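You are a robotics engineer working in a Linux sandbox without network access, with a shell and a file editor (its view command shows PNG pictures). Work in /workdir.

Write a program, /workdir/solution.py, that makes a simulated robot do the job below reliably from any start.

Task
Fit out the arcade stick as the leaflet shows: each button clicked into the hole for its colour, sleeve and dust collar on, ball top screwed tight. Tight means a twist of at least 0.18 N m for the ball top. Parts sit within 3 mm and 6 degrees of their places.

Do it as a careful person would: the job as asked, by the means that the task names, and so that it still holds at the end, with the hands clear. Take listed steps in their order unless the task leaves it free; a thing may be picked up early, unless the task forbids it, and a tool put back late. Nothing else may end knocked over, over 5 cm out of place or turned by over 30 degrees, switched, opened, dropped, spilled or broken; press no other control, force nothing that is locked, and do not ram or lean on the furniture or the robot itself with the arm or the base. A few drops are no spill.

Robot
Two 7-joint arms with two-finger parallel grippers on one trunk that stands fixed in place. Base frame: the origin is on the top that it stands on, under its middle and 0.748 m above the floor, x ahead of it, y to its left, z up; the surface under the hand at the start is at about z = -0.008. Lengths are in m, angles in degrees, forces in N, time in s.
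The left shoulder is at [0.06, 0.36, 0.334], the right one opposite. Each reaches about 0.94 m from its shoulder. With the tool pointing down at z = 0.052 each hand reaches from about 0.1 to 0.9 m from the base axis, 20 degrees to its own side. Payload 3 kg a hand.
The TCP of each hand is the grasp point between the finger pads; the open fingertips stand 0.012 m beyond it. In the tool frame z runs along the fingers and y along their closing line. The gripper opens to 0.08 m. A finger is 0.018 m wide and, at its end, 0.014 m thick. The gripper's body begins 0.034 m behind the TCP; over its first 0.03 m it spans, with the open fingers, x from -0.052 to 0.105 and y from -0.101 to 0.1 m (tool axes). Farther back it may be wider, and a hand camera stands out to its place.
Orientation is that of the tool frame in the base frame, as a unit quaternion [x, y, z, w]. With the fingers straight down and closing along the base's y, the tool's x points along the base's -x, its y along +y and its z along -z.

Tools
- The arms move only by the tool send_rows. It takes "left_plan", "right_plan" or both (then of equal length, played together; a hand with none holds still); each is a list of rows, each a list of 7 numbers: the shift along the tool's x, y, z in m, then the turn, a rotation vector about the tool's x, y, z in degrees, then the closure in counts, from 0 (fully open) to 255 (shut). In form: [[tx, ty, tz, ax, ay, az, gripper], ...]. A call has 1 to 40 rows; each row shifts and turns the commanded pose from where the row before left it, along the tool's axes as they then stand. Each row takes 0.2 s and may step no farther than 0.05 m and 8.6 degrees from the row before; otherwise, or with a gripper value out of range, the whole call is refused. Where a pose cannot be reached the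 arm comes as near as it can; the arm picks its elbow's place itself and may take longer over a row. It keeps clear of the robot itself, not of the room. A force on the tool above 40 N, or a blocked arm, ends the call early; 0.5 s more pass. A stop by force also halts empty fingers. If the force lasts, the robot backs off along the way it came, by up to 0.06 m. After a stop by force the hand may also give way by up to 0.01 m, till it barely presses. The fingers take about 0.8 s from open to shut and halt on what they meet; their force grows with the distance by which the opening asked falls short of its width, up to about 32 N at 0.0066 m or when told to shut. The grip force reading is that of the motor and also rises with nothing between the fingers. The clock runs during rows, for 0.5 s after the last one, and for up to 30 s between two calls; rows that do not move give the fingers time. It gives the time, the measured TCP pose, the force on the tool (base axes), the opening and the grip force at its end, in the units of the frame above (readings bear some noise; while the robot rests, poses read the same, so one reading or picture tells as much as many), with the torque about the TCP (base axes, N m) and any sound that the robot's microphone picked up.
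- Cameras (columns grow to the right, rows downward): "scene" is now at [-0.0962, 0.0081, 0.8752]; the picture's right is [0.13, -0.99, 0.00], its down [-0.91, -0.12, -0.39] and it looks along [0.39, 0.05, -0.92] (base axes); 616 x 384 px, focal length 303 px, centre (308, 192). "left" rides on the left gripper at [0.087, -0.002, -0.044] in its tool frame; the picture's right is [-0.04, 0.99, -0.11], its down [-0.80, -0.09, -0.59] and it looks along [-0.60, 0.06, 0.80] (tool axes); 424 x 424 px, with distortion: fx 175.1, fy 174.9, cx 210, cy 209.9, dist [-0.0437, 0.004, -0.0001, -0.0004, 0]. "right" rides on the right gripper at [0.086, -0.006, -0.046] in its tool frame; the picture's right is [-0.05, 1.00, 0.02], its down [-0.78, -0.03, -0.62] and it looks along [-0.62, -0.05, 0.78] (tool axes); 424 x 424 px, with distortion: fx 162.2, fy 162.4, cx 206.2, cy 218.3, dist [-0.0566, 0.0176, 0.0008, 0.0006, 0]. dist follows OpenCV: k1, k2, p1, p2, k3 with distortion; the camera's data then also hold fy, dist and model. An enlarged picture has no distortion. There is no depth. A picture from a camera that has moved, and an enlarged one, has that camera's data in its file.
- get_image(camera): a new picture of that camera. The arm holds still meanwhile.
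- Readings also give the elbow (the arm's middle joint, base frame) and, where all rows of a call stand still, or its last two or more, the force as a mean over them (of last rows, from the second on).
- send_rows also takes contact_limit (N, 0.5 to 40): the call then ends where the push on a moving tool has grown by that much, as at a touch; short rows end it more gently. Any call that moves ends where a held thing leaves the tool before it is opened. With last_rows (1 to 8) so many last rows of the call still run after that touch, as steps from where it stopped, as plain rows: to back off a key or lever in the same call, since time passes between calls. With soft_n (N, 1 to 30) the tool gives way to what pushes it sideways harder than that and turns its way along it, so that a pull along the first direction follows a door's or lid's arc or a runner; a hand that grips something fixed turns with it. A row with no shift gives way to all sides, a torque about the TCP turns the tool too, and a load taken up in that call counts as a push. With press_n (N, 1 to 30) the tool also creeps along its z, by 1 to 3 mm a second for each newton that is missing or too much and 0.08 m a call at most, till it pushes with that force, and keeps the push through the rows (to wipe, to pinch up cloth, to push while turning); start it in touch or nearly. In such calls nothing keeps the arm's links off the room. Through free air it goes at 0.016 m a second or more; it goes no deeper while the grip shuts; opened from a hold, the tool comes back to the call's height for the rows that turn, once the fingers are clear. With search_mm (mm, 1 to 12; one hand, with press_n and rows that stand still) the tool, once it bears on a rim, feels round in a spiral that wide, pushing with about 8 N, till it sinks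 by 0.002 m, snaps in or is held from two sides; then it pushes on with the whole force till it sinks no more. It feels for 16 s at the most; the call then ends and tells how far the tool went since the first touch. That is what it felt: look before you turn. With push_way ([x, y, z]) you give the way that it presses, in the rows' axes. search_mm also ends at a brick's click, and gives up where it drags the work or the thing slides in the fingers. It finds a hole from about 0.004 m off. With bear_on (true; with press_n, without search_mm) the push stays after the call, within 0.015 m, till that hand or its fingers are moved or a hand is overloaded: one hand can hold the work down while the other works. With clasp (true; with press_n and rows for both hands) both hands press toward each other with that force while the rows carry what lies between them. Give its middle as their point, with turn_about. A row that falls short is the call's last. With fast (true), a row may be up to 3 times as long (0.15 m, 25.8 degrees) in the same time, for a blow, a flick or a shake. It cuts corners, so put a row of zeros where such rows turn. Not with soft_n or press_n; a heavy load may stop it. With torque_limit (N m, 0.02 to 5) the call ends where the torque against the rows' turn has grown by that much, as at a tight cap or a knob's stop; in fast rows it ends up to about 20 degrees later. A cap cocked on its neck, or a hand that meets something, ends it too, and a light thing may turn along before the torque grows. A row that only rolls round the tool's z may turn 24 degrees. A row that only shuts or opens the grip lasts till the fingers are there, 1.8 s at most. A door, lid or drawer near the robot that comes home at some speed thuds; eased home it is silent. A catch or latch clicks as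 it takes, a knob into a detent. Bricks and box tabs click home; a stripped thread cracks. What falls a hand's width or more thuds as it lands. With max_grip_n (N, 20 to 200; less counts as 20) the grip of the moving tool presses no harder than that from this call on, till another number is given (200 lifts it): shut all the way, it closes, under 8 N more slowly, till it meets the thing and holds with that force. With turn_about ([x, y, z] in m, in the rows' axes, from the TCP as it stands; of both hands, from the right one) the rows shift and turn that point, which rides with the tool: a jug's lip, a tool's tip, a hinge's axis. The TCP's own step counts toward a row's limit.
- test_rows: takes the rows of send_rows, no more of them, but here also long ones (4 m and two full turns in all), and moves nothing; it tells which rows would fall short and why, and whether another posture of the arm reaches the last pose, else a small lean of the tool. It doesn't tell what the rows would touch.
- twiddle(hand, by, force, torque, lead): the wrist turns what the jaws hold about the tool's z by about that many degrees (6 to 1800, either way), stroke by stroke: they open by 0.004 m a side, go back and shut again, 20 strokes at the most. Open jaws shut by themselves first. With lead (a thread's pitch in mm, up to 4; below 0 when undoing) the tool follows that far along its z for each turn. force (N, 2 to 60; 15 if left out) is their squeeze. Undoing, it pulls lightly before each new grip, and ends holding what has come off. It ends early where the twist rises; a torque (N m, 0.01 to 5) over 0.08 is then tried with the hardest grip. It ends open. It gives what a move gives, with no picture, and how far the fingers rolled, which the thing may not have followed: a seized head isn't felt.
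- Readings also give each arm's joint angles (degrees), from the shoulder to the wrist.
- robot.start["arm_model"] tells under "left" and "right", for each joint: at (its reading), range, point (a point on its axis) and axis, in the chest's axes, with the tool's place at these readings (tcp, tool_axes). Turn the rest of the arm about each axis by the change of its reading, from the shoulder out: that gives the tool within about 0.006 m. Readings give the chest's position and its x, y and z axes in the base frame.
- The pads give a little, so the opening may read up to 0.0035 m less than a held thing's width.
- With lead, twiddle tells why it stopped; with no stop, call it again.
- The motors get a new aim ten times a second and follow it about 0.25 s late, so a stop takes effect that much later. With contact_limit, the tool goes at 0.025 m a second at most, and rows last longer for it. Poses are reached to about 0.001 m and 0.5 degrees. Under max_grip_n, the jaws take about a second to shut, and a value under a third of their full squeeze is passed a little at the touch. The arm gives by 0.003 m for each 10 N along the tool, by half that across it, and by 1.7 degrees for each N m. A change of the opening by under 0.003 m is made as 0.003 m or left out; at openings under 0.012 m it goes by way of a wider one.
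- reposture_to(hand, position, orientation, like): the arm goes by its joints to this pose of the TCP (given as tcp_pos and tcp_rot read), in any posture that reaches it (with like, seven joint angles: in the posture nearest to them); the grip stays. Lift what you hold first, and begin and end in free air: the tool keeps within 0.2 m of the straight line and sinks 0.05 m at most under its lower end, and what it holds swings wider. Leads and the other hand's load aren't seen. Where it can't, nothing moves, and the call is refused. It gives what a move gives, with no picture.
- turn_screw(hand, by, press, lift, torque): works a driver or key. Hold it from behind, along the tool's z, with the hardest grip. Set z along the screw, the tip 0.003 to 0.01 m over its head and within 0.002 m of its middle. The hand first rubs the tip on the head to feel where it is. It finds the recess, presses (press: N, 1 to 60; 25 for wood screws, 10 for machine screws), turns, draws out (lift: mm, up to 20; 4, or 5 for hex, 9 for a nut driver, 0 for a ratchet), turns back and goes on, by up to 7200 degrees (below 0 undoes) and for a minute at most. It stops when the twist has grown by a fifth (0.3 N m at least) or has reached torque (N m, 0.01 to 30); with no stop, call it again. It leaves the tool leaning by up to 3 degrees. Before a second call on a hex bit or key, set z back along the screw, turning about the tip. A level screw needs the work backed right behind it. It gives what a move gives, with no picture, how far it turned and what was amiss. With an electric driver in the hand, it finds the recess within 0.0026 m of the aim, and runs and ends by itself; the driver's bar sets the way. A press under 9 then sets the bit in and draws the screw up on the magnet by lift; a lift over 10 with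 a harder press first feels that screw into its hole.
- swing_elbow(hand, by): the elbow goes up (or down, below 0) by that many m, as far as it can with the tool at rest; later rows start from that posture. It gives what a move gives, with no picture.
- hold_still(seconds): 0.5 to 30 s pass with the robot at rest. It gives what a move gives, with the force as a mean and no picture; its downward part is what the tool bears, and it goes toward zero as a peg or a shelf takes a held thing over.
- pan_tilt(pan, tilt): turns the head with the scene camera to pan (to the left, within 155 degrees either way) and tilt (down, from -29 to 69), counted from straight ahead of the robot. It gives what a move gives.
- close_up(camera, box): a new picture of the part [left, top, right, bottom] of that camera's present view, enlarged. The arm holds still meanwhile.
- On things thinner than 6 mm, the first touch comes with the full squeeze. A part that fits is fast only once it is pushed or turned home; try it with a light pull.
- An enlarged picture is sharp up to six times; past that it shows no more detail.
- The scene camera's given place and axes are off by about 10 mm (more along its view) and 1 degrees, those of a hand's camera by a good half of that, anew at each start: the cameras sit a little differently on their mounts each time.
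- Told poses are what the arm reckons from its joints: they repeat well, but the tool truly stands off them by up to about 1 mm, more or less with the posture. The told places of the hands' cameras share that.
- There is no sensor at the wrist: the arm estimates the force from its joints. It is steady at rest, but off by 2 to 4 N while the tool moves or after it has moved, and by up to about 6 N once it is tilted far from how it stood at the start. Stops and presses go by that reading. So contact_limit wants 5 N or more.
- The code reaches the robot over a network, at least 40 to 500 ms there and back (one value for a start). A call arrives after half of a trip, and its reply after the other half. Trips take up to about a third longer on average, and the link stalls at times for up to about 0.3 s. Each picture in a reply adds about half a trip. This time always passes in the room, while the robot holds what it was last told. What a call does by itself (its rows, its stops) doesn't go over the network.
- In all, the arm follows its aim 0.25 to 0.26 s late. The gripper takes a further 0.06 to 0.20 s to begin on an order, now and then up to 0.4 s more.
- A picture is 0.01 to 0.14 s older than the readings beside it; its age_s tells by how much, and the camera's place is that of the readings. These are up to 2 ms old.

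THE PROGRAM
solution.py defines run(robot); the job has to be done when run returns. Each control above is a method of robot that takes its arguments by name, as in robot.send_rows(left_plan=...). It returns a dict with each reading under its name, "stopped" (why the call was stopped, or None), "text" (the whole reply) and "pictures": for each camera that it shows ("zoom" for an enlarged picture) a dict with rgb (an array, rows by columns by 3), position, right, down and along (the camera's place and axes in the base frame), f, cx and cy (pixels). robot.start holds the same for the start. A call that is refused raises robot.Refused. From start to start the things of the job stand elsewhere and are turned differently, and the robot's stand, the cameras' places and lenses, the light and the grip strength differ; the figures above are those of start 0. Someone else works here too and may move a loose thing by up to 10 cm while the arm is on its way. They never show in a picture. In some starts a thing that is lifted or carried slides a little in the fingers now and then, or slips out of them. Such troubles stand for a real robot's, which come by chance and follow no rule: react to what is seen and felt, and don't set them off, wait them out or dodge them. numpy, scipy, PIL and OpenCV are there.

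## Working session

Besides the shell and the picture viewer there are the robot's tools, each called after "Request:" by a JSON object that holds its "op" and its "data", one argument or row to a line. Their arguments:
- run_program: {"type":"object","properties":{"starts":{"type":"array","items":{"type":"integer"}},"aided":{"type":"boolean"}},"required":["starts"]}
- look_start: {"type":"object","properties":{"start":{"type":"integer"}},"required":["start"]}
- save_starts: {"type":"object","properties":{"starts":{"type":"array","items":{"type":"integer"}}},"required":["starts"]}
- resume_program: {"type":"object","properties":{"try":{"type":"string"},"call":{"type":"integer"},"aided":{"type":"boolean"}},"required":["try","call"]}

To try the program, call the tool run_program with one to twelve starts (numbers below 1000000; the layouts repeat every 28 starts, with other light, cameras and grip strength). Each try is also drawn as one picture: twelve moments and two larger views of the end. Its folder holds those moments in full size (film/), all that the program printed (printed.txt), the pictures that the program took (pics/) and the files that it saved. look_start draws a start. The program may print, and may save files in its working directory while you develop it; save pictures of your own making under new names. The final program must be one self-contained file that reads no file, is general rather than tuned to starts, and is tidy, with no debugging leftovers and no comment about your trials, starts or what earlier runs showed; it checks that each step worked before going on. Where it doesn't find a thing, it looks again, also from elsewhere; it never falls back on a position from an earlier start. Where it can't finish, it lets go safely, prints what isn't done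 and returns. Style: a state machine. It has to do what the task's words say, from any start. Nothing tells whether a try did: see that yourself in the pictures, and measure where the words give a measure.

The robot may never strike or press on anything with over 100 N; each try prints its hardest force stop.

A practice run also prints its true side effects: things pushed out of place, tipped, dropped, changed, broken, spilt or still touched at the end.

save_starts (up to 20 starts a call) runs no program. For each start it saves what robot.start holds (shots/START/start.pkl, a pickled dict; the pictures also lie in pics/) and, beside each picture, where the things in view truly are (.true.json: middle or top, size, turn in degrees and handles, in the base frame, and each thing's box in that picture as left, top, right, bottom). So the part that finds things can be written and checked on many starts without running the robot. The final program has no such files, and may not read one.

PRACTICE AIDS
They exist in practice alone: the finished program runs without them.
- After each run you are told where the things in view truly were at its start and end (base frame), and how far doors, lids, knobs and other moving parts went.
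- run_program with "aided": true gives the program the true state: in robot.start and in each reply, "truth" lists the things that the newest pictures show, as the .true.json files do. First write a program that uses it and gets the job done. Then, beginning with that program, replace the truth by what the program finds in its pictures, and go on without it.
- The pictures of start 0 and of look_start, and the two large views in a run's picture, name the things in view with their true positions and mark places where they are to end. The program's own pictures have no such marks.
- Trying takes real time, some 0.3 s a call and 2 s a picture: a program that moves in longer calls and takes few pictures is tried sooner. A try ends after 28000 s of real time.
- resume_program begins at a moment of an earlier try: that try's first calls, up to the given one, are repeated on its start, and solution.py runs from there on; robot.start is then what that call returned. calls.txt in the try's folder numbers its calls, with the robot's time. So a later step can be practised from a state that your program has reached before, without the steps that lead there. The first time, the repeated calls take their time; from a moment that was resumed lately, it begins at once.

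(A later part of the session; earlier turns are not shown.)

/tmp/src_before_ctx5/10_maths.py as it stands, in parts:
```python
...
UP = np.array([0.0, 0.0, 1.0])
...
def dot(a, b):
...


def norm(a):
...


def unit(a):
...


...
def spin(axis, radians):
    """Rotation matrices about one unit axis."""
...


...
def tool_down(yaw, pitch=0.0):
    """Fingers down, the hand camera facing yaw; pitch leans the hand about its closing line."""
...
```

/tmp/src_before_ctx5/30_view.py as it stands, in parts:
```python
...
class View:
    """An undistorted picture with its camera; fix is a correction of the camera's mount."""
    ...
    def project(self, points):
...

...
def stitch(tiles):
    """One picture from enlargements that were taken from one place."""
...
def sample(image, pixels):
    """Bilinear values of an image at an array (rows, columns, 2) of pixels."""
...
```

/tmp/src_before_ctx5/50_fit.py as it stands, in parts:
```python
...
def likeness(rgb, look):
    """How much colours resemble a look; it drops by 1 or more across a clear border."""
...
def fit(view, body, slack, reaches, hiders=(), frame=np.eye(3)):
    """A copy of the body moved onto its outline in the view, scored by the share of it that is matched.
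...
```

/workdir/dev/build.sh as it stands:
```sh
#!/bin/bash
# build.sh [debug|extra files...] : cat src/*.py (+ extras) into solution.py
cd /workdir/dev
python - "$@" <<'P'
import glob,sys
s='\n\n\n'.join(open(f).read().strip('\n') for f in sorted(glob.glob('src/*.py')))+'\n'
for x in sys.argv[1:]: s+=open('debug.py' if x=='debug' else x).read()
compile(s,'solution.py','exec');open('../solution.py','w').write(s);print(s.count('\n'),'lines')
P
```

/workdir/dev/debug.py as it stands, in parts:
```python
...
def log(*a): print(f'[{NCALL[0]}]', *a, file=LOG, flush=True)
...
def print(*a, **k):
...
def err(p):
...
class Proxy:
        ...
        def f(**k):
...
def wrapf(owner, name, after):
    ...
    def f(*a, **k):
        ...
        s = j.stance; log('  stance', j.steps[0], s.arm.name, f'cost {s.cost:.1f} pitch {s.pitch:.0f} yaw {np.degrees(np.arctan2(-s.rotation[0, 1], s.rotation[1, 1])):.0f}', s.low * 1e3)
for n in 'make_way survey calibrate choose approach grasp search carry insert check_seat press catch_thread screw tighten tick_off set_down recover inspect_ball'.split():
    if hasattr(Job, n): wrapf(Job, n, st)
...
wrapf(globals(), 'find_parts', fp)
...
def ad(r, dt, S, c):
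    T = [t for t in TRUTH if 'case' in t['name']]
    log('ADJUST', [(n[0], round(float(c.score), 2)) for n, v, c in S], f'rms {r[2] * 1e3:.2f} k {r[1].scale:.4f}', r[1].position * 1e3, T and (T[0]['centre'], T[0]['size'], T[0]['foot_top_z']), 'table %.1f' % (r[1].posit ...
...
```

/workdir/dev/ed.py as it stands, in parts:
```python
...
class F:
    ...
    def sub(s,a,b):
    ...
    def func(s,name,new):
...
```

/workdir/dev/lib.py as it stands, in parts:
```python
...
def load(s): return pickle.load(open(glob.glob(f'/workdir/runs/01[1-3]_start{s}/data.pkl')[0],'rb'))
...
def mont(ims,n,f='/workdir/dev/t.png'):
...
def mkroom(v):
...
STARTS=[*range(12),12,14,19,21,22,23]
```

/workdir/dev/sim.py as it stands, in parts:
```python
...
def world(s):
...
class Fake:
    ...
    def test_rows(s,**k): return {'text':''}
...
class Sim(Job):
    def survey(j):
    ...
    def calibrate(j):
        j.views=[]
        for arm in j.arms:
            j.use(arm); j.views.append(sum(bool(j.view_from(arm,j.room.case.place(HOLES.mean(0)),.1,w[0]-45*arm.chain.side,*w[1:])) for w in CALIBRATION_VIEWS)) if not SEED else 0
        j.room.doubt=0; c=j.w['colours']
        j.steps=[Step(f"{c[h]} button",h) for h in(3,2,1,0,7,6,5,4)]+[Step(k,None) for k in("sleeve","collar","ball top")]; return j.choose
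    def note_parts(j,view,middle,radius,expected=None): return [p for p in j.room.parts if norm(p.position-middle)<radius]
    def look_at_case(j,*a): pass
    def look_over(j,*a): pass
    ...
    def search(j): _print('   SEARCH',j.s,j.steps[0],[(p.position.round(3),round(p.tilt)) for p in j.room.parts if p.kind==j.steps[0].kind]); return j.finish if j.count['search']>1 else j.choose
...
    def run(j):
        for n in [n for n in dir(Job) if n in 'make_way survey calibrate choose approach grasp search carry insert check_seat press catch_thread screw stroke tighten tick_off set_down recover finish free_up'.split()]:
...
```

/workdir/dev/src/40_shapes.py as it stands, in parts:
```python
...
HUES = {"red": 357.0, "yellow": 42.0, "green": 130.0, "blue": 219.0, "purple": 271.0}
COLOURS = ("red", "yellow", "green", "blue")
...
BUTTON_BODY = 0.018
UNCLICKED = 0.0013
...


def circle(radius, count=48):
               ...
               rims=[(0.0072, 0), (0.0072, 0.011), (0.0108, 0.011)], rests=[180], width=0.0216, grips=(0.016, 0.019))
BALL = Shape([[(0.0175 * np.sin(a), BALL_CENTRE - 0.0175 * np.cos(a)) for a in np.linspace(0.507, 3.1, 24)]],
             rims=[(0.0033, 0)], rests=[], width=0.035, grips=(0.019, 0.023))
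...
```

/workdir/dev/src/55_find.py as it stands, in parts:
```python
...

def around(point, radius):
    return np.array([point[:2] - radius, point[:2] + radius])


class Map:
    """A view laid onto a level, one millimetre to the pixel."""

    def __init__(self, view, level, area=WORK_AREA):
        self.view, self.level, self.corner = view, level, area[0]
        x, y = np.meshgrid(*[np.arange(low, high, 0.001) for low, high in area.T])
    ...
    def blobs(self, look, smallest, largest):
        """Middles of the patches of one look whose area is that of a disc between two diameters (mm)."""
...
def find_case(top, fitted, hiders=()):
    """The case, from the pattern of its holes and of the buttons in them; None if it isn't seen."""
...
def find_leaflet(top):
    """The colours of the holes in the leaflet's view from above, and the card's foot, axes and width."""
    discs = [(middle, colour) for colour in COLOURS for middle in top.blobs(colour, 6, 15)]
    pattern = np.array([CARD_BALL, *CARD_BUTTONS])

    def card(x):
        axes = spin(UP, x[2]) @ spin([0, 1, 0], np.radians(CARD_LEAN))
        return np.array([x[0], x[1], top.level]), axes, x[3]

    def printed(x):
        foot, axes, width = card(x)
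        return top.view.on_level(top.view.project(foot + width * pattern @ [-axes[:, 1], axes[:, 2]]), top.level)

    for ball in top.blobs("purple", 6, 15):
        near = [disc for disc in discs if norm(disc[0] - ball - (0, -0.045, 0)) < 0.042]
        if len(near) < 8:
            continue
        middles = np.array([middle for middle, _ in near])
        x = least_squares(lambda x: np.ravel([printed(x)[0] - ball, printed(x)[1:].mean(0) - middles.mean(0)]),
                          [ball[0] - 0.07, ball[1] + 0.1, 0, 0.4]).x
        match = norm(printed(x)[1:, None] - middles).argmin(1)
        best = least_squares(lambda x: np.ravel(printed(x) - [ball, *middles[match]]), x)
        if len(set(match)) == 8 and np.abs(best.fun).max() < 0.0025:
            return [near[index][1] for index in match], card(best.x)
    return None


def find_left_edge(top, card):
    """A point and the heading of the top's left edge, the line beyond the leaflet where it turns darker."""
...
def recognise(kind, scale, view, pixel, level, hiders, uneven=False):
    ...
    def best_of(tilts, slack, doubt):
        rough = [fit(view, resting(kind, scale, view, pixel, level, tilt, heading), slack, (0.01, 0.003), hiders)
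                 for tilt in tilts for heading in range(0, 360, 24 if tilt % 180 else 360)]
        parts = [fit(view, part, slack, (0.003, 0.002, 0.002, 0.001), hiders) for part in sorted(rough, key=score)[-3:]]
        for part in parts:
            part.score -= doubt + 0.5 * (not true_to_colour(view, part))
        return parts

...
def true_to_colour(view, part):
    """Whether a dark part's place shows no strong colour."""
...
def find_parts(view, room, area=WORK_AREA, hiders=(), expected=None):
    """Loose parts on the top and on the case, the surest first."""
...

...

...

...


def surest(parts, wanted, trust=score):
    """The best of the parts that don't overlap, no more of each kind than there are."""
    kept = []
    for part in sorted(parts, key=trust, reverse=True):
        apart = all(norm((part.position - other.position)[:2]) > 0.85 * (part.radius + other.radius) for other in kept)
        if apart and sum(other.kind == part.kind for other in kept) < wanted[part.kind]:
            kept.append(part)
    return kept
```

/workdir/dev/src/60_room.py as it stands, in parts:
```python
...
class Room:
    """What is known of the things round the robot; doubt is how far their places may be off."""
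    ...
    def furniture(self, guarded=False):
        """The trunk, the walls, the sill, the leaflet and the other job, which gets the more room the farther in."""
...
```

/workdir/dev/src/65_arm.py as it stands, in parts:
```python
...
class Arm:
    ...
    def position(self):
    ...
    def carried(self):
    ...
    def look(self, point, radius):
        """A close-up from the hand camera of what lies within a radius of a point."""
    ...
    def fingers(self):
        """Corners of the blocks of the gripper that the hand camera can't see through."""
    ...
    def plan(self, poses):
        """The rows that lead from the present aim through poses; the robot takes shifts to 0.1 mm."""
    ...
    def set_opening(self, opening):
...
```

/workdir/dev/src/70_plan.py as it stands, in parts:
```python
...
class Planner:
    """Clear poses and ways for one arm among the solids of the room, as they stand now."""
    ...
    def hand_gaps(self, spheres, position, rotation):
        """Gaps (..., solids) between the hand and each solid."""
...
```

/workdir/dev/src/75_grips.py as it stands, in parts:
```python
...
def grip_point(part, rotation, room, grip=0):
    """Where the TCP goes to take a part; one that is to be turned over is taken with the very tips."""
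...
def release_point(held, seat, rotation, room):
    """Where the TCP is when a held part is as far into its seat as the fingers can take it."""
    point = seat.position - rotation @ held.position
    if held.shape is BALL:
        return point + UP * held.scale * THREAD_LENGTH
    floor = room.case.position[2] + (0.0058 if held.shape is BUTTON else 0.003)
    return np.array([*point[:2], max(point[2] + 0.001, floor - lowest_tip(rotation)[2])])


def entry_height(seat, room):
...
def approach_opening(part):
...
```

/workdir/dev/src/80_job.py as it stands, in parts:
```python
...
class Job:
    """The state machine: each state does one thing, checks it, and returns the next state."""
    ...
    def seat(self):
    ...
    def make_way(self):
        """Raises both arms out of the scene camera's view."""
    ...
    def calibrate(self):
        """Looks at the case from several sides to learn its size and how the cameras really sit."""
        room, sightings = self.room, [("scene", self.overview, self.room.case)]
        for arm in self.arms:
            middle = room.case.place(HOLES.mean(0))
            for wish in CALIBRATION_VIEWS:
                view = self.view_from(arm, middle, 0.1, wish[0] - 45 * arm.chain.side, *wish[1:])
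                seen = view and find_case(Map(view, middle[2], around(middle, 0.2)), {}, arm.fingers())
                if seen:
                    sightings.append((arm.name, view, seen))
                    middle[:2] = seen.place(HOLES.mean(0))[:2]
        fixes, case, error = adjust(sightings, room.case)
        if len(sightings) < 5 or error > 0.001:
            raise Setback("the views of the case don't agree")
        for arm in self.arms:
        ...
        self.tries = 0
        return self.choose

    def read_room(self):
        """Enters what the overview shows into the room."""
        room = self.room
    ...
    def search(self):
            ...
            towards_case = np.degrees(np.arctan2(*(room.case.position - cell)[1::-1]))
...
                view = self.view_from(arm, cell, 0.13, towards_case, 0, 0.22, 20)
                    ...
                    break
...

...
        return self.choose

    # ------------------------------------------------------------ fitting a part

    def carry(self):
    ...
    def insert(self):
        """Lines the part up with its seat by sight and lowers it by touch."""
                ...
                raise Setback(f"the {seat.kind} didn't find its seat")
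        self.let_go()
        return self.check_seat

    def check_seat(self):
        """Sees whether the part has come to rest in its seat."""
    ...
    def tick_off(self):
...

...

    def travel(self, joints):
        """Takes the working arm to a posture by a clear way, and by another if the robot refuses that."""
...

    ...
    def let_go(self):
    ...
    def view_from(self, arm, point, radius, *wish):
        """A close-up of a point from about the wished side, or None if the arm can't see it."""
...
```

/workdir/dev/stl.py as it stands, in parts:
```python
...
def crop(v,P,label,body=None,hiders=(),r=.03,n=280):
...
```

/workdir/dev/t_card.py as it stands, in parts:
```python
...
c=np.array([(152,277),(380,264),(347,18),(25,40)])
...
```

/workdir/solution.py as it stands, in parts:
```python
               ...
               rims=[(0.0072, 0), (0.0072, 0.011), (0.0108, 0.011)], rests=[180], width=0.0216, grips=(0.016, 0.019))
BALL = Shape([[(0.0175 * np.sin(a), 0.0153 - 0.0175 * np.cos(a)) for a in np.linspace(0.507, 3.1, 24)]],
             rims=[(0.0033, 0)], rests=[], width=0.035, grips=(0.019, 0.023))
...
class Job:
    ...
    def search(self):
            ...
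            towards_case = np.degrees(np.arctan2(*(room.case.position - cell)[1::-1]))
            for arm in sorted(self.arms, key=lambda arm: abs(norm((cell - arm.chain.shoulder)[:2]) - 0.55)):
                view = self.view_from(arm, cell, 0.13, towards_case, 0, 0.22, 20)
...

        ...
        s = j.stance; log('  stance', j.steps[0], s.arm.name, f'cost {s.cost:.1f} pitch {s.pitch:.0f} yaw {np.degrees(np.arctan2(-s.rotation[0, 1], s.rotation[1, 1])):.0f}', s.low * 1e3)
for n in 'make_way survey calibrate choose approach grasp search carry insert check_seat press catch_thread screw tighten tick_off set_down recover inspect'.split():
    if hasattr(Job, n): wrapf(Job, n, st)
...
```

```bash
cd /workdir/dev; python - <<'P'
from ed import F
with F('40') as f:
    f.sub("UNCLICKED = 0.0013\n","UNCLICKED = 0.0013\nBALL_CENTRE = 0.0153\n")
    f.sub("0.0153 - 0.0175 * np.cos(a)","BALL_CENTRE - 0.0175 * np.cos(a)")
with F('55') as f:
    f.sub('''def surest(parts''','''def find_ball_axes(sightings):
    """The axes of a ball top that best explain its dark bore and the flat round that; sightings are (view, ball)."""
    count = np.arange(4000)
    options = spin(UP, 2.4 * count) @ spin([0, 1, 0], np.arccos(1 - 2 * count / len(count)))
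    votes = np.zeros(len(count))
    for view, ball in sightings:
        feet = ball.foot + ball.scale * BALL_CENTRE * (ball.axis - options[..., 2])

        def ring(radius, height, look):
            points = feet[:, None] + ball.scale * (circle(radius, 16) + height * UP) @ options.swapaxes(1, 2)
            return likeness(sample(view.smooth, view.project(points)), look)

        facing = dot(unit(feet - view.origin), options[..., 2])
        votes += (facing > 0.2) * np.clip(np.percentile(ring(0.002, 0, "dark") - ring(0.005, 0, "dark"), 35, axis=1), 0, 1)
        votes += (facing < 0.3) * np.clip(ring(0.006, 0.0009, "purple") - ring(0.006, -0.0005, "purple") - 0.3, 0, 1).mean(1)
    best = options[votes.argmax()]
    return best if votes.max() > 0.5 and best[2, 2] < 0.9 else np.eye(3)


def surest(parts''')
with F('80') as f:
    f.sub('''                    break
        return self.choose

    # ------------------------------------------------------------ fitting''','''                    break
        return self.inspect_ball if self.seat.shape is BALL else self.choose

    def inspect_ball(self):
        """Looks at the loose ball top from all round, to see which way it has rolled."""
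        for ball in [part for part in self.room.parts if part.shape is BALL]:
            sightings = []
            for arm, yaw in itertools.product(self.nearest_arms(ball.position), range(-150, 180, 60)):
                view = len(sightings) < 6 and self.view_from(arm, ball.position, 0.035, yaw, 0, 0.16, 62)
                seen = view and fit(view, ball, (0.005, 0.005, 0.005, 0, 0, 0), (0.008, 0.002, 0.001, 0.001), arm.fingers())
                if seen and seen.score > 0.55:
                    sightings.append((view, seen))
            ball.axes = self.room.ball_axes = find_ball_axes(sightings)
        return self.choose

    # ------------------------------------------------------------ fitting''')
    f.sub("for arm in sorted(self.arms, key=lambda arm: abs(norm((cell - arm.chain.shoulder)[:2]) - 0.55)):","for arm in self.nearest_arms(cell):")
    f.sub('''        if held.shape is BALL:
            room.ball_axes = arm.carried().axes
        self.let_go()
        self.note_parts(arm.look(spot, 0.08), spot, 0.09)
        return self.choose
''','''        self.let_go()
        self.note_parts(arm.look(spot, 0.08), spot, 0.09)
        return self.inspect_ball if self.seat.shape is BALL else self.choose
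''')
    f.sub('''    def travel(self, joints):''','''    def nearest_arms(self, point):
        """The arms, first the one that reaches a point with more ease."""
        return sorted(self.arms, key=lambda arm: abs(norm((point - arm.chain.shoulder)[:2]) - 0.55))

    def travel(self, joints):''')
with F('debug.py') as f:
    f.sub("recover inspect'","recover inspect_ball'")
    f.sub("def ad(r, dt, S, c):",'''def fb(r, dt, S):
    log('PRINT ballaxes', len(S), np.round(r[:, 2] * 100), 'tilt %.0f' % np.degrees(np.arccos(r[2, 2])), S and err(S[0][1]))
    pickle.dump([(v.picture, v.origin, v.axes, b.scale, b.position, b.axes) for v, b in S] + [S and err(S[0][1])], open(f'ball_{NCALL[0]}.pkl', 'wb'))
wrapf(globals(), 'find_ball_axes', fb)
def ad(r, dt, S, c):''')
with F('sim.py') as f:
    f.sub("    def inspect(j): return j.finish\n","    def inspect_ball(j): return j.choose\n")
P
python - <<'P'
import pickle
w=pickle.load(open('/workdir/dev/cache/w3.pkl','rb')); print(w['colours']); print([(k,p.round(3).tolist()) for k,p in w['parts']])
P
cat /tmp/simA.txt /tmp/simB.txt | grep -v " k " | cut -c1-130
```

```text
['yellow', 'blue', 'green', 'yellow', 'green', 'yellow', 'red', 'blue']
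[('sleeve', [0.126, 0.171, 0.007]), ('yellow button', [0.077, -0.059, 0.008]), ('red button', [0.12, 0.031, 0.008]), ('blue button', [0.161, -0.023, 0.008]), ('collar', [0.47, 0.132, -0.001]), ('ball top', [0.428, -0.053, 0.011]), ('green button', [0.415, -0.26, 0.008]), ('yellow button', [0.459, -0.133, 0.008]), ('red button', [0.29, -0.208, 0.008]), ('green button', [0.416, 0.237, 0.008]), ('blue button', [0.307, 0.263, 0.008])]
2 ok [7, 7] calls 338 (0.002, 'insert') {'set_down': 0, 'screw': 1, 'stroke': 17, 'recover': 0} 115s
0 ok [7, 7] calls 330 (0.0022, 'insert') {'set_down': 0, 'screw': 1, 'stroke': 17, 'recover': 0} 130s
4 ok [7, 7] calls 334 (0.0022, 'insert') {'set_down': 0, 'screw': 1, 'stroke': 17, 'recover': 0} 96s
6 ok [7, 7] calls 339 (0.0018, 'insert') {'set_down': 0, 'screw': 2, 'stroke': 17, 'recover': 0} 91s
   SEARCH 10 Step(kind='yellow button', hole=6) []
   SEARCH 10 Step(kind='yellow button', hole=6) []
   not done: yellow button in hole 7
   not done: red button in hole 6
   not done: green button in hole 5
   not done: sleeve
10 LEFT 6 [7, 7] calls 141 (0.0016, 'grasp') {'set_down': 0, 'screw': 0, 'stroke': 0, 'recover': 2} 50s
   SEARCH 8 Step(kind='yellow button', hole=4) []
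   SEARCH 8 Step(kind='yellow button', hole=4) []
   not done: yellow button in hole 5
   not done: sleeve
   not done: collar
   not done: ball top
8 LEFT 4 [7, 7] calls 188 (0.004, 'grasp') {'set_down': 0, 'screw': 0, 'stroke': 0, 'recover': 2} 68s
   SEARCH 12 Step(kind='yellow button', hole=5) []
   SEARCH 12 Step(kind='yellow button', hole=5) []
   not done: yellow button in hole 6
   not done: yellow button in hole 5
   not done: sleeve
   not done: collar
12 LEFT 5 [7, 7] calls 168 (0.005, 'grasp') {'set_down': 0, 'screw': 0, 'stroke': 0, 'recover': 2} 70s
   SEARCH 22 Step(kind='collar', hole=None) [(array([ 0.133, -0.263,  0.   ]), 0)]
   SEARCH 22 Step(kind='collar', hole=None) [(array([ 0.133, -0.263,  0.   ]), 0)]
   not done: collar
   not done: ball top
22 LEFT 2 [7, 7] calls 228 (0.0021, 'insert') {'set_down': 0, 'screw': 0, 'stroke': 0, 'recover': 2} 89s
multiprocessing.pool.RemoteTraceback: 
"""
Traceback (most recent call last):
  File "/workdir/dev/sim.py", line 104, in one
    t=time.time(); r=Fake(s); j=Sim(r); r.job=j; j.w=world(s); j.s=s; j.count={}; j.run()
                                                     ~~~~~^^^
  File "/workdir/dev/sim.py", line 16, in world
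    v=View(v.picture,fix); r,_=mkroom(v); T=[t for t in d['truth'] if 'case' in t['name']][0]; k=max(T['size'][:2])/.29
                               ~~~~~~^^^
  File "/workdir/dev/lib.py", line 22, in mkroom
    r.colours,r.card=find_leaflet(top);r.corner=find_corner(top,r.card);r.other_mat=find_other_mat(top);r.doubt=0;r.wanted=Counter
    ^^^^^^^^^^^^^^^^
TypeError: cannot unpack non-iterable NoneType object
"""

The above exception was the direct cause of the following exception:

Traceback (most recent call last):
  File "/workdir/dev/sim.py", line 109, in <module>
    Pool(2).map(one,S,1)
    ~~~~~~~~~~~^^^^^^^^^
TypeError: cannot unpack non-iterable NoneType object
   SEARCH 3 Step(kind='yellow button', hole=5) []
   SEARCH 3 Step(kind='yellow button', hole=5) []
   not done: yellow button in hole 6
   not done: green button in hole 5
   not done: sleeve
   not done: collar
3 LEFT 5 [7, 7] calls 169 (0.0058, 'insert') {'set_down': 0, 'screw': 0, 'stroke': 0, 'recover': 2} 69s
1 ok [7, 7] calls 337 (0.0018, 'insert') {'set_down': 0, 'screw': 1, 'stroke': 17, 'recover': 0} 102s
5 ok [7, 7] calls 340 (0.0017, 'insert') {'set_down': 0, 'screw': 1, 'stroke': 17, 'recover': 0} 117s
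   SEARCH 9 Step(kind='red button', hole=5) []
   SEARCH 9 Step(kind='red button', hole=5) []
   not done: red button in hole 6
   not done: green button in hole 5
   not done: sleeve
   not done: collar
9 LEFT 5 [7, 7] calls 158 (0.0058, 'insert') {'set_down': 0, 'screw': 0, 'stroke': 0, 'recover': 2} 70s
11 ok [7, 7] calls 331 (0.0021, 'insert') {'set_down': 0, 'screw': 1, 'stroke': 17, 'recover': 0} 89s
   carry: no clear way was found for the arm
   not done: sleeve
   not done: collar
   not done: ball top
7 LEFT 3 [7, 7] calls 241 (0.0052, 'insert') {'set_down': 1, 'screw': 0, 'stroke': 0, 'recover': 7} 304s
19 ok [7, 7] calls 327 (0.0018, 'insert') {'set_down': 0, 'screw': 1, 'stroke': 17, 'recover': 0} 61s
21 ok [7, 7] calls 318 (0.0019, 'insert') {'set_down': 0, 'screw': 1, 'stroke': 17, 'recover': 0} 43s
   SEARCH 23 Step(kind='red button', hole=7) []
   SEARCH 23 Step(kind='red button', hole=7) []
   not done: red button in hole 8
   not done: green button in hole 7
   not done: blue button in hole 6
   not done: yellow button in hole 5
23 LEFT 7 [7, 6] calls 136 (0.0058, 'insert') {'set_down': 0, 'screw': 0, 'stroke': 0, 'recover': 2} 45s
   SEARCH 25 Step(kind='yellow button', hole=4) []
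   SEARCH 25 Step(kind='yellow button', hole=4) []
   not done: yellow button in hole 5
   not done: sleeve
   not done: collar
   not done: ball top
25 LEFT 4 [7, 7] calls 182 (0.0016, 'carry') {'set_down': 0, 'screw': 0, 'stroke': 0, 'recover': 2} 16s
multiprocessing.pool.RemoteTraceback: 
"""
Traceback (most recent call last):
  File "/workdir/dev/sim.py", line 104, in one
    t=time.time(); r=Fake(s); j=Sim(r); r.job=j; j.w=world(s); j.s=s; j.count={}; j.run()
                                                     ~~~~~^^^
  File "/workdir/dev/sim.py", line 11, in world
    d=load(s); v=View(stitch(d['tiles'])); r,_=mkroom(v); P=find_parts(v,r)
  File "/workdir/dev/lib.py", line 6, in load
    def load(s): return pickle.load(open(glob.glob(f'/workdir/runs/01[1-3]_start{s}/data.pkl')[0],'rb'))
                                         ~~~~~~~~~~~~~~~~~~~~~~~~~~~~~~~~~~~~~~~~~~~~~~~~~~~~~^^^
IndexError: list index out of range
"""

The above exception was the direct cause of the following exception:

Traceback (most recent call last):
  File "/workdir/dev/sim.py", line 109, in <module>
    Pool(2).map(one,S,1)
    ~~~~~~~~~~~^^^^^^^^^
IndexError: list index out of range
```

```bash
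cd /workdir/dev; cat t_card.py; cat t_find.py; python - <<'P'
from lib import *
for s in STARTS:
    d=load(s); v=View(stitch(d['tiles'])); r=Room([np.array([.06,.36,.334]),np.array([.06,-.36,.334])]);r.case=find_case(Map(v,.05),{});top=Map(v,r.table)
    L=find_leaflet(top); print(s, L and ''.join(c[0] for c in L[0]), [len(top.blobs(c,6,15)) for c in (*COLOURS,'purple')])
P
```

```text
from lib import *
import pickle,sys
d=pickle.load(open('/workdir/runs/011_start0/data.pkl','rb'))
v=View(stitch(d['tiles']))
c=np.array([(152,277),(380,264),(347,18),(25,40)])
P=v.project(np.c_[.95-.0018*c[:,1],.8-.0018*c[:,0],np.full(4,-.005)])
H=cv2.getPerspectiveTransform(P.astype('f'),np.array([(20,738),(1020,738),(1020,20),(20,20)],'f'))
im=cv2.warpPerspective(v.rgb,H,(1040,760))
hsv=cv2.cvtColor(im,cv2.COLOR_RGB2HSV)
n,lab,st,ce=cv2.connectedComponentsWithStats((hsv[...,1]>110).astype(np.uint8))
for i in range(1,n):
    if ce[i,0]>770 and ce[i,1]>480 and st[i,4]>60: print(np.round([(ce[i,0]-520)/1000,(738-ce[i,1])/1000],4),st[i,4],np.median(hsv[lab==i],0))
cv2.imwrite('t.png',cv2.resize(im[:,:,::-1],None,fx=.8,fy=.8))
for s in range(12):
    d=pickle.load(open(f'/workdir/runs/011_start{s}/data.pkl','rb'))
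    v=View(stitch(d['tiles']));hsv=cv2.cvtColor(cv2.GaussianBlur(v.rgb,(0,0),1),cv2.COLOR_RGB2HSV)
    n,lab,st,ce=cv2.connectedComponentsWithStats((hsv[...,1]>120).astype(np.uint8))
    o={}
    for t in d['truth']:
        if 'button' in t['name'] or 'ball' in t['name']:
            u=v.project(np.array(t['centre']));dd=norm(ce-u)+1e3*(st[:,4]<500);i=dd.argmin()
            x=hsv[lab==i].astype(float);o[t['name'][:3]]=(int(np.median((x[:,0]*2+40)%360-40)),int(np.median(x[:,1])))
    f=[t for t in d['truth'] if 'filter' in t['name']][0]['centre']
    g=lambda p:(lambda u:tuple((hsv[u[1],u[0],:2].astype(int)*[2,1]).tolist()))(v.project(np.array(p)).astype(int))
    print(s,sorted(o.items()),'gmat',g([f[0]-.04,f[1]-.045,0]),'bmat',g([.27,f[1]+.15,0]))
from lib import *
ims=[]
for s in STARTS:
    d=load(s);t0=time.time()
    v=View(stitch(d['tiles']));r,top=mkroom(v);w,a=r.wall;m=r.other_mat;t2=time.time()
    P=find_parts(v,r)
    print(s,round(time.time()-t2,1),' '.join('%s%s%d'%(p.kind[:2],'/%d/'%p.tilt if p.tilt>1 else '',100*p.score) for p in P))
    im=(255*(top.rgb/255)**.7).astype(np.uint8).copy();I=lambda p:tuple(top.pixels(np.array(p)).astype(int).tolist())
    for x in np.arange(-.4,.4,.04): cv2.circle(im,I(w+x*np.array([np.cos(a),np.sin(a),0])),4,(255,0,0),-1)
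    if m is not None: cv2.polylines(im,[top.pixels(m).astype(int)],True,(255,255,0),3)
    for p in P: cv2.circle(im,I(p.position),30,(255,0,255),3)
    ims.append(cv2.resize(im[::-1,::-1].transpose(1,0,2),None,fx=.3,fy=.3,interpolation=cv2.INTER_AREA))
mont(ims,5)
0 byrgrgby [30, 23, 27, 13, 3]
1 rygbgbry [24, 37, 17, 16, 5]
2 rbgygyyb [22, 26, 12, 20, 3]
3 rbgygyyb [21, 28, 30, 9, 2]
4 rbgygyrb [39, 64, 38, 12, 4]
5 rbgygyrb [22, 32, 7, 7, 5]
6 rygbgbry [32, 175, 13, 10, 2]
7 rygbgbry [22, 18, 9, 18, 2]
8 gyybybgy [24, 38, 11, 8, 2]
9 rbgrgryb [33, 50, 14, 11, 4]
10 ybgrgryb [22, 49, 9, 10, 4]
11 rbgygyrb [20, 89, 15, 9, 4]
12 bgyryrbg [25, 32, 7, 89, 3]
14 None [36, 43, 13, 7, 2]
19 rbgygyrb [38, 49, 17, 11, 3]
21 bgyryrbg [33, 74, 9, 9, 5]
22 rbgygyrb [17, 15, 10, 11, 2]
23 grrbybgr [42, 41, 5, 12, 5]
```

```bash
cd /workdir/dev; python - <<'P'
from ed import F
with F('55') as f:
    f.sub("    discs = [(middle, colour) for colour in COLOURS for middle in top.blobs(colour, 6, 15)]\n","    discs = np.concatenate([top.blobs(colour, 6, 15) for colour in COLOURS])\n")
    a=f.s.index('    for ball in top.blobs("purple", 6, 15):'); b=f.s.index("    return None\n\n\ndef find_left_edge")
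    f.s=f.s[:a]+'''    for ball, last in itertools.product(top.blobs("purple", 6, 15), discs):
        if norm(last - ball - (0, -0.06, 0)) > 0.03:
            continue
        x = least_squares(lambda x: np.ravel(printed(x)[[0, -1]] - [ball, last]), [ball[0] - 0.07, ball[1] + 0.1, 0, 0.4]).x
        middles = discs[norm(printed(x)[1:, None] - discs).argmin(1)]
        best = least_squares(lambda x: np.ravel(printed(x) - [ball, *middles]), x)
        if np.abs(best.fun).max() < 0.0025:
            return [colour_at(top.view, middle + circle(0.002)) for middle in middles], card(best.x)
'''+f.s[b:]
    f.sub('''def around(point, radius):
    return np.array([point[:2] - radius, point[:2] + radius])
''','''def around(point, radius):
    return np.array([point[:2] - radius, point[:2] + radius])


def colour_at(view, points):
    """The kit's colour that most of the points show; "dark" where they show no strong one."""
    rgb = np.median(sample(view.smooth, view.project(points)[None])[0], axis=0)
    return max(HUES, key=lambda look: likeness(rgb, look)) if np.ptp(rgb) / (rgb.max() + 20) > 0.3 else "dark"
''')
    f.func('true_to_colour','')
    f.sub("0.5 * (not true_to_colour(view, part))","0.5 * (colour_at(view, part.position + circle(0.7 * part.radius)) != part.look)")
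open('t_find.py','w').write('''from lib import *
from multiprocessing import Pool
def one(s):
    d=load(s); v=View(stitch(d['tiles']));r,top=mkroom(v);t2=time.time()
    P=find_parts(v,r)
    sat=lambda p:(lambda c:np.ptp(c)/(c.max()+20))(np.median(sample(v.smooth,v.project(p.position+circle(.7*p.radius))[None])[0],axis=0))
    print(s,''.join(c[0] for c in r.colours),sorted(Counter(r.colours).values())==[2]*4,'w%.3f'%r.card[2],round(time.time()-t2,1),len(P),' '.join('%s%s%d'%(p.kind[:2],'/%d/'%p.tilt if p.tilt>1 else '',100*p.score) for p in P if p.score<.9 or p.tilt>1),
      'sat col %.2f dark %.2f'%(min(sat(p) for p in P if p.look!='dark'),max([sat(p) for p in P if p.look=='dark']+[0])),flush=True)
Pool(2).map(one,STARTS,1)
''')
P
OMP_NUM_THREADS=1 python t_find.py
```

```text
1 rygbgbry True w0.415 6.0 11 ye89 co89 re89 bl88 ba87 re85 ye84 bl84 gr78 gr78 sat col 0.48 dark 0.06
0 byrgrgby True w0.415 6.1 10 gr87 ba85 co85 gr85 re84 re84 bl83 bl82 ye78 ye75 sat col 0.44 dark 0.03
3 rbgygyrb True w0.408 5.0 11 ye89 re88 bl88 co87 ba87 gr85 ye81 gr80 re78 bl78 sat col 0.58 dark 0.03
2 rbgygyrb True w0.388 6.1 11 co88 ye87 ye86 gr82 bl81 gr78 re77 sat col 0.42 dark 0.06
4 rbgygyrb True w0.395 6.3 10 re88 ye86 bl86 ye86 re84 co84 gr83 gr81 bl78 sat col 0.47 dark 0.01
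5 rbgygyrb True w0.416 6.5 11 ye88 gr87 re83 re82 bl82 gr80 bl78 ye76 sat col 0.53 dark 0.07
6 rygbgbry True w0.403 6.3 11 bl89 sl88 ye87 gr86 gr84 ye83 bl82 re80 re77 sat col 0.50 dark 0.11
7 rygbgbry True w0.395 7.5 11 ye89 ba89 co88 ye87 re87 bl86 gr84 gr81 sl64 sat col 0.50 dark 0.08
8 grybybgr True w0.415 6.3 11 co89 re88 bl86 ye84 gr83 bl83 ye82 gr80 sat col 0.56 dark 0.10
9 ybgrgryb True w0.406 6.9 11 gr88 bl88 re88 co86 re85 bl83 ye82 gr80 ye78 sat col 0.45 dark 0.10
10 ybgrgryb True w0.431 5.7 11 gr88 gr87 ba85 re84 ye82 bl81 re80 bl79 sat col 0.40 dark 0.01
11 rbgygyrb True w0.391 5.8 11 bl89 ye89 ye87 bl86 co83 ba82 gr78 gr75 sat col 0.45 dark 0.11
14 grybybgr True w0.402 5.2 11 re89 re87 ye86 gr86 gr83 sat col 0.49 dark 0.05
12 bgyryrbg True w0.430 8.3 11 bl89 bl88 ye88 ba87 ye85 gr83 gr80 re80 re79 sat col 0.51 dark 0.13
19 rbgygyrb True w0.415 6.2 11 bl87 re86 ye83 bl83 gr80 gr78 sat col 0.56 dark 0.13
21 bgyryrbg True w0.397 6.8 11 ye88 gr86 ye85 gr/83/83 re83 bl82 re77 bl/83/75 sat col 0.50 dark 0.11
22 rbgygyrb True w0.393 6.0 11 sl89 gr89 ye88 bl86 ye84 gr84 re80 re77 co75 sat col 0.54 dark 0.21
23 grybybgr True w0.411 6.6 11 bl88 ye88 gr85 bl84 re83 ye79 re75 sat col 0.40 dark 0.08
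```

```bash
cd /workdir/dev; python - <<'P'
from ed import F
with F('55') as f:
    f.func('colour_at','''def looks_at(view, points):
    """The looks that suit the colour at points: the nearest hue, and "dark" as well if that is faint."""
    rgb = np.median(sample(view.smooth, view.project(points)[None])[0], axis=0)
    return [max(HUES, key=lambda look: likeness(rgb, look))] + ["dark"] * int(np.ptp(rgb) < 0.3 * (rgb.max() + 20))''')
    f.sub("colour_at(top.view, middle + circle(0.002))","looks_at(top.view, middle + circle(0.002))[0]")
    f.sub("(colour_at(view, part.position + circle(0.7 * part.radius)) != part.look)","(part.look not in looks_at(view, part.position + circle(0.7 * part.radius)))")
P
rm -f t.png; python - <<'P'
from stl import *
ims=[]
for s in (21,22,7):
    d=load(s); print(s,[(t['name'][:8],t['centre'],t['tilt']) for t in d['truth'] if (t.get('tilt') and 'button' in t['name']) or 'dust' in t['name'] or 'sleeve' in t['name']])
    v=View(stitch(d['tiles']));r,top=mkroom(v)
    for p in find_parts(v,r):
        if p.tilt>1 or p.score<.76: ims.append(crop(v,p.position,f'{s} {p.kind} {p.tilt:.0f} {p.position.round(3)}',p,r=.05))
mont(ims,4)
P
```

```text
21 [('dust col', [0.083, -0.084, -0.003], 0), ('shaft sl', [0.151, -0.069, 0.005], 0)]
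22 [('shaft sl', [0.454, -0.27, 0.007], 0), ('dust col', [0.133, -0.263, 0.0], 0)]
7 [('dust col', [0.478, 0.007, 0.0], 0), ('shaft sl', [0.189, 0.372, 0.008], 0)]
```

View /workdir/dev/t.png

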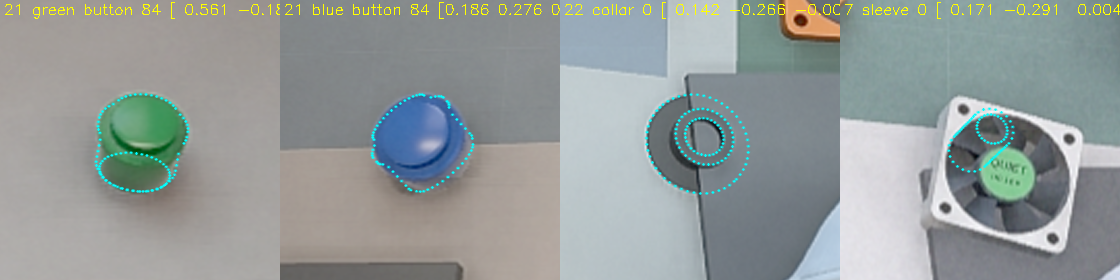

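```bash
cd /workdir/dev; rm -f cache/w*.pkl; python - <<'P'
from ed import F
with F('sim.py') as f:
    f.sub('''("sleeve","collar","ball top")]; return j.choose''','''("sleeve","collar","ball top")]
        for _ in range(int(os.environ.get('SKIP',0))): j.room.parts.remove(next(p for p in j.room.parts if p.kind==j.steps[0].kind)); Job.tick_off(j)
        return j.choose''')
P
SKIP=8 V=1 OMP_NUM_THREADS=1 timeout 500 python sim.py 7 22 2>&1 | cut -c1-150 | head -40
```

```text
22 k 0.9482758620689656 tab -0.0049439655172413815 11
   choose sleeve -> approach right c3.5 p0 [ 0.455 -0.27   0.017] tilt 0
   carry sleeve -> insert right c2.1 p-0 [0.184 0.135 0.066] tilt 0
   choose collar -> recover right c2.1 p-0 [0.184 0.135 0.066] tilt 0
   SEARCH 22 Step(kind='collar', hole=None) [(array([ 0.133, -0.263,  0.   ]), 0)]
   choose collar -> recover right c2.1 p-0 [0.184 0.135 0.066] tilt 0
   SEARCH 22 Step(kind='collar', hole=None) [(array([ 0.133, -0.263,  0.   ]), 0)]
   not done: collar
   not done: ball top
22 LEFT 2 [7, 7] calls 54 (0.0021, 'insert') {'set_down': 0, 'screw': 0, 'stroke': 0, 'recover': 2} 29s
7 k 1.0758620689655174 tab -0.005685517241379313 11
   choose sleeve -> approach right c7.0 p-10 [-0.082 -0.145  0.02 ] tilt 0
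   choose sleeve -> approach right c7.5 p-10 [-0.082 -0.145  0.02 ] tilt 0
   choose sleeve -> approach right c8.1 p10 [-0.082 -0.145  0.02 ] tilt 0
   choose sleeve -> approach left c7.5 p10 [-0.082 -0.145  0.02 ] tilt 0
   choose sleeve -> approach left c7.6 p10 [-0.082 -0.145  0.02 ] tilt 0
   choose sleeve -> approach left c7.7 p10 [-0.082 -0.145  0.02 ] tilt 0
   choose sleeve -> approach left c8.1 p10 [-0.082 -0.145  0.02 ] tilt 0
   choose sleeve -> approach left c8.3 p-10 [-0.082 -0.145  0.02 ] tilt 0
   choose sleeve -> approach left c8.5 p-10 [-0.082 -0.145  0.02 ] tilt 0
   choose sleeve -> approach left c8.7 p10 [-0.082 -0.145  0.02 ] tilt 0
   choose sleeve -> approach left c8.9 p10 [-0.082 -0.145  0.02 ] tilt 0
   choose sleeve -> approach left c8.9 p10 [-0.082 -0.145  0.02 ] tilt 0
   choose sleeve -> approach right c8.8 p10 [-0.082 -0.145  0.02 ] tilt 0
   carry: no clear way was found for the arm
   set_down sleeve -> choose right c1.7 p10 [ 0.38 -0.1   0.02] tilt 0
   not done: sleeve
   not done: collar
   not done: ball top
7 LEFT 3 [7, 7] calls 78 (0.0085, 'set_down') {'set_down': 1, 'screw': 0, 'stroke': 0, 'recover': 7} 160s
```

```bash
cd /workdir/dev; rm -f t.png; python - <<'P'
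from sim import *
from stl import crop
ims=[]
d=load(7); v=View(stitch(d['tiles'])); ims.append(crop(v,np.array([-.082,-.145,0]),'7',r=.1,n=400))
d=load(22); v=View(stitch(d['tiles'])); ims.append(crop(v,np.array([.133,-.263,0]),'22',r=.15,n=400)); mont(ims,2)
r=Fake(22); j=Sim(r); r.job=j; j.w=world(22); j.s=22; j.count={}; j.survey(); room=j.room; room.doubt=0
p=[p for p in room.parts if p.kind=='collar'][0]; room.parts=[p]
print(p.position,room.table)
for arm in j.arms:
  P=Planner(arm,room,approach_opening(p)-.007,without=p); out=[]
  for pitch in range(-39,64,3):
    for yaw in range(0,360,5):
      for g in (0,1):
        R=tool_down(yaw,pitch); low=grip_point(p,R,room,g); G=P.hand_gaps(P.hand,low,R); out.append((round(float(G.min()),4),int(G.argmin()),pitch,yaw,g,round(float(np.delete(G,8).min()),4)))
  _p=__builtins__.print; _p(arm.name,sorted(out)[-5:],sorted(out,key=lambda o:o[-1])[-3:], [o for o in out if o[2]==0 and o[-1]>0][:5])
P
```

```text
Traceback (most recent call last):
  File "<stdin>", line 8, in <module>
  File "/workdir/dev/sim.py", line 102, in print
    if not str(a[0]).startswith('fitted') and a not in SAID and len(SAID)<4: SAID.append(a); _print('  ',*a)
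                                                       ^^^^
NameError: name 'SAID' is not defined
```

View /workdir/dev/t.png

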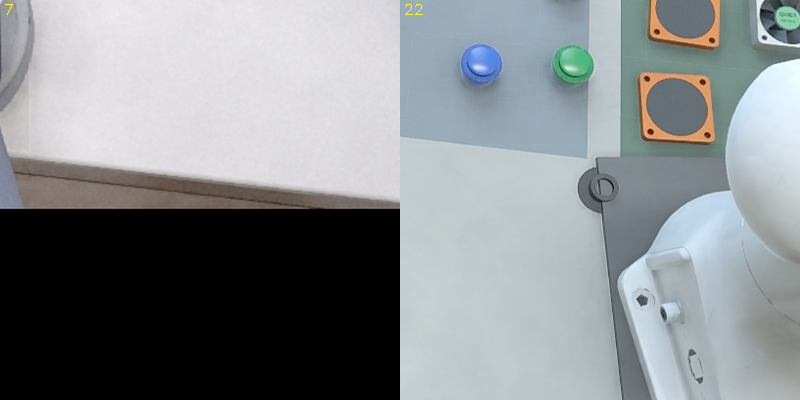

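```bash
cd /workdir/dev; cat > /tmp/t22.py <<'P'
import sys; sys.path.insert(0,'/workdir/dev')
from sim import *
from builtins import print
r=Fake(22); j=Sim(r); r.job=j; j.w=world(22); j.s=22; j.count={}; j.survey(); room=j.room; room.doubt=0
p=[p for p in room.parts if p.kind=='collar'][0]; room.parts=[p]
print(p.position,room.table,len(room.furniture()))
for arm in j.arms:
  P=Planner(arm,room,approach_opening(p)-.007,without=p); out=[]
  for pitch in range(-39,64,3):
    for yaw in range(0,360,5):
      for g in (0,1):
        R=tool_down(yaw,pitch); low=grip_point(p,R,room,g); G=P.hand_gaps(P.hand,low,R); out.append((round(float(G.min()),4),int(G.argmin()),pitch,yaw,g,round(float(np.delete(G,8).min()),4)))
  print(arm.name,sorted(out)[-5:],sorted(out,key=lambda o:o[-1])[-3:], [o for o in out if o[2]==0 and o[-1]>0][:5],sep='\n')
P
python /tmp/t22.py
```

```text
[ 0.1328 -0.2629  0.0003] -0.004943965517241411 20
left
[(0.001, 8, -30, 230, 1, 0.0015), (0.001, 10, 48, 50, 1, 0.001), (0.0011, 8, -33, 230, 1, 0.0014), (0.0011, 8, 54, 50, 1, 0.0013), (0.0012, 8, 51, 50, 1, 0.0013)]
[(0.0011, 8, 54, 50, 1, 0.0013), (0.0011, 8, -33, 230, 1, 0.0014), (0.001, 8, -30, 230, 1, 0.0015)]
[]
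right
[(0.001, 8, -30, 230, 1, 0.0015), (0.001, 10, 48, 50, 1, 0.001), (0.0011, 8, -33, 230, 1, 0.0014), (0.0011, 8, 54, 50, 1, 0.0013), (0.0012, 8, 51, 50, 1, 0.0013)]
[(0.0011, 8, 54, 50, 1, 0.0013), (0.0011, 8, -33, 230, 1, 0.0014), (0.001, 8, -30, 230, 1, 0.0015)]
[]
```

```bash
cd /workdir/dev; cat exp/e28.py; cat t_probe.py; cat t_tight.py
```

```text
def run(robot):
    import pickle
    j = Job(robot); j.make_way(); arm=j.arms[1]; out=[]
    eye=robot.get_image(camera='scene')['pictures']['scene']['position']
    c=np.array([.36,-.05,.3]); d=unit(eye-c); s=unit(np.cross(UP,d)); u=np.cross(d,s)
    for tag,Rs,at in (('y',[np.stack([np.cross(y,z),y,z],1) for y in (d,-d) for z in (-u,unit(-u+s),unit(-u-s),s,-s)],(.04,0,-.04)),
                      ('x',[np.stack([x,np.cross(z,x),z],1) for x in (d,) for z in (-u,unit(-u+s),unit(-u-s),s,-s)],(0,0,-.034)),
                      ('z',[np.stack([x,np.cross(d,x),d],1) for x in (u,-u,s,-s)],(.02,0,-.034))):
        best=[]
        for R in Rs:
            Q=arm.chain.postures(c-R@at,R,2)
            best+=[(np.abs(q-arm.joints)@LEVERS,tuple(q)) for q in Q if arm.chain.forward(q)[2][4:,2].min()>.17 and arm.chain.forward(q)[2][:,0].max()<.6]
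        for _,q in sorted(best)[:40:8]:
            try: arm.reposture(np.array(q))
            except Setback as e: continue
            w=View(robot.get_image(camera='scene')['pictures']['scene']); p=w.project(c); size=w.size/3.2
            out.append((tag,j.rig.close_up('scene',p-size/2,p+size/2),arm.position,arm.rotation,arm.opening)); break
        arm.reposture(arm.parking())
    pickle.dump(out,open('hand.pkl','wb')); print([o[0] for o in out])
from stl import *
out,rep=pickle.load(open('../runs/026_start4/probe.pkl','rb'))
j=state('025_start4'); arm=j.arms[1]
from sim import *
from builtins import print as _print
def mk(s):
    r=Fake(s); j=Sim(r); r.job=j; j.w=world(s); j.s=s; j.survey(); j.room.doubt=0; return j
def scan(j,part,lift=0,op=None):
    room=j.room; out=[]
    for arm in j.arms:
        P=Planner(arm,room,op or approach_opening(part),without=part)
        for pitch in range(-40,61,10):
            for yaw in range(0,360,5):
                R=tool_down(yaw,pitch); low=grip_point(part,R,room)+lift*UP; high=np.array([*low[:2],room.case.position[2]+CARRY_HEIGHT])
                g0=P.hand_gaps(P.hand,low,R); g=P.hand_gaps(P.hand,np.linspace(low,high,8),R).min(0)
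                if g0.min()<-.002: continue
                q=arm.chain.postures(low,R,4)
                if not len(q): continue
                a=P.arm_gaps(q); b=a[a.min(1).argmax()]
                out.append((min(g.min(),b.min()-.005),arm.name,pitch,yaw,'low',round(g0.min()*1e3,1),g0.argmin(),'way',round(g.min()*1e3,1),g.argmin(),'arm',round(b.min()*1e3,1),b.argmin()))
    for o in sorted(out,reverse=True)[:6]: _print('  ',*o[1:])
if __name__=='__main__':
    j=mk(10); j.room.case.fitted={h:'red' for h in (3,2,1,0,7)}
    p=min(j.room.parts,key=lambda p:norm(p.position-(.124,.015,0))); _print('10'); scan(j,p); _print('10 lift'); scan(j,p,.006)
    p.position[:2]=(.09,.02); j.room.parts=[p]; j.room.case.position[0]+=.03; _print('25'); scan(j,p); _print('25 lift'); scan(j,p,.006,.036)
    j=mk(2); j.room.case.fitted={h:'red' for h in range(8)}
    p=[p for p in j.room.parts if p.kind=='sleeve'][0]; j.room.parts=[p]; _print('2'); scan(j,p)
```

```bash
cd /workdir/dev; cat > exp/e29.py <<'P'

def run(robot):
    import pickle
    j = Job(robot); j.make_way(); out = []
    for arm in j.arms[::-1]:
        arm.set_opening(.028)
        for pitch in (-30, -15, 0, 15, 30, 45):
            line = ''
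            for yaw in range(0, 360, 15):
                R = tool_down(yaw, pitch); p = np.array([.133, -.263, .013])
                t = robot.test_rows(**arm.plan([(p, R)]))['text']; ok = 'no clear posture' not in t
                line += '#' if ok else '.'; out.append((arm.name, pitch, yaw, ok))
            print(arm.name[0], '%3d' % pitch, line)
    pickle.dump(out, open('probe.pkl', 'wb'))
P
./build.sh exp/e29.py
```

```text
2056 lines
```

Request:
{"op": "run_program", "data": {
  "starts": [22],
  "aided": true
}}

```text
start 22: the program ran to its end; ended at 52 s after 295 calls; force stops 0; side effects: none; picture: runs/029_start22/film.png
truly, at the start (base frame, m): arcade stick case middle [0.252, 0.085, 0.035], turned -36.0 degrees; shaft sleeve middle [0.454, -0.27, 0.007], turned -1.0 degrees; dust collar middle [0.133, -0.263, 0.0], turned 83.0 degrees; red arcade button middle [0.386, 0.228, 0.008], turned -115.0 degrees; blue arcade button middle [0.228, -0.176, 0.008], turned 25.0 degrees; green arcade button middle [0.073, 0.176, 0.008], turned -74.0 degrees; yellow arcade button middle [0.49, -0.128, 0.008], turned -133.0 degrees; green arcade button middle [0.228, -0.247, 0.008], turned -137.0 degrees; yellow arcade button middle [0.363, 0.301, 0.008], turned -106.0 degrees; red arcade button middle [0.304, -0.25, 0.008], turned 4.0 degrees; blue arcade button middle [0.446, -0.065, 0.008], turned 81.0 degrees; ball top middle [0.44, -0.001, 0.011], turned 95.0 degrees; arcade stick leaflet middle [0.6, 0.166, 0.119], turned -99.0 degrees; dust filter middle [0.364, -0.349, -0.001], turned -84.0 degrees; dust filter middle [0.278, -0.344, -0.001], turned -100.0 degrees; white fan middle [0.376, -0.43, 0.003], turned -84.0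 degrees
truly, at the end (base frame, m): arcade stick case middle [0.252, 0.085, 0.035], turned -36.0 degrees; dust collar middle [0.133, -0.263, 0.0], turned 83.0 degrees; red arcade button middle [0.386, 0.228, 0.008], turned -115.0 degrees; blue arcade button middle [0.228, -0.176, 0.008], turned 25.0 degrees; green arcade button middle [0.073, 0.176, 0.008], turned -74.0 degrees; yellow arcade button middle [0.49, -0.128, 0.008], turned -133.0 degrees; green arcade button middle [0.228, -0.247, 0.008], turned -137.0 degrees; yellow arcade button middle [0.363, 0.301, 0.008], turned -106.0 degrees; red arcade button middle [0.304, -0.25, 0.008], turned 4.0 degrees; blue arcade button middle [0.446, -0.065, 0.008], turned 81.0 degrees; ball top middle [0.44, -0.001, 0.011], turned 95.0 degrees; second window handle middle [0.773, -0.216, 0.532], turned to 0.0 degrees (shut 0.0, open 90.0); second window sash middle [0.833, -0.328, 0.745], turned to 0.0 degrees (shut 0.0, open 80.0)
truly, parts that move: second window sash turns from 0 (shut) to 80 (open) degrees: 0 at the start, 0 to 0 on the way, 0 at the end; second window handle turns from 0 (shut) to 90 (open) degrees: 0 at the start, 0 to 0 on the way, 0 at the end
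r -30 ........................
r -15 ........................
r   0 ........................
r  15 ........................
r  30 ........................
r  45 ........................
l -30 ........................
l -15 ........................
l   0 ........................
l  15 ........................
l  30 ........................
l  45 ........................
```

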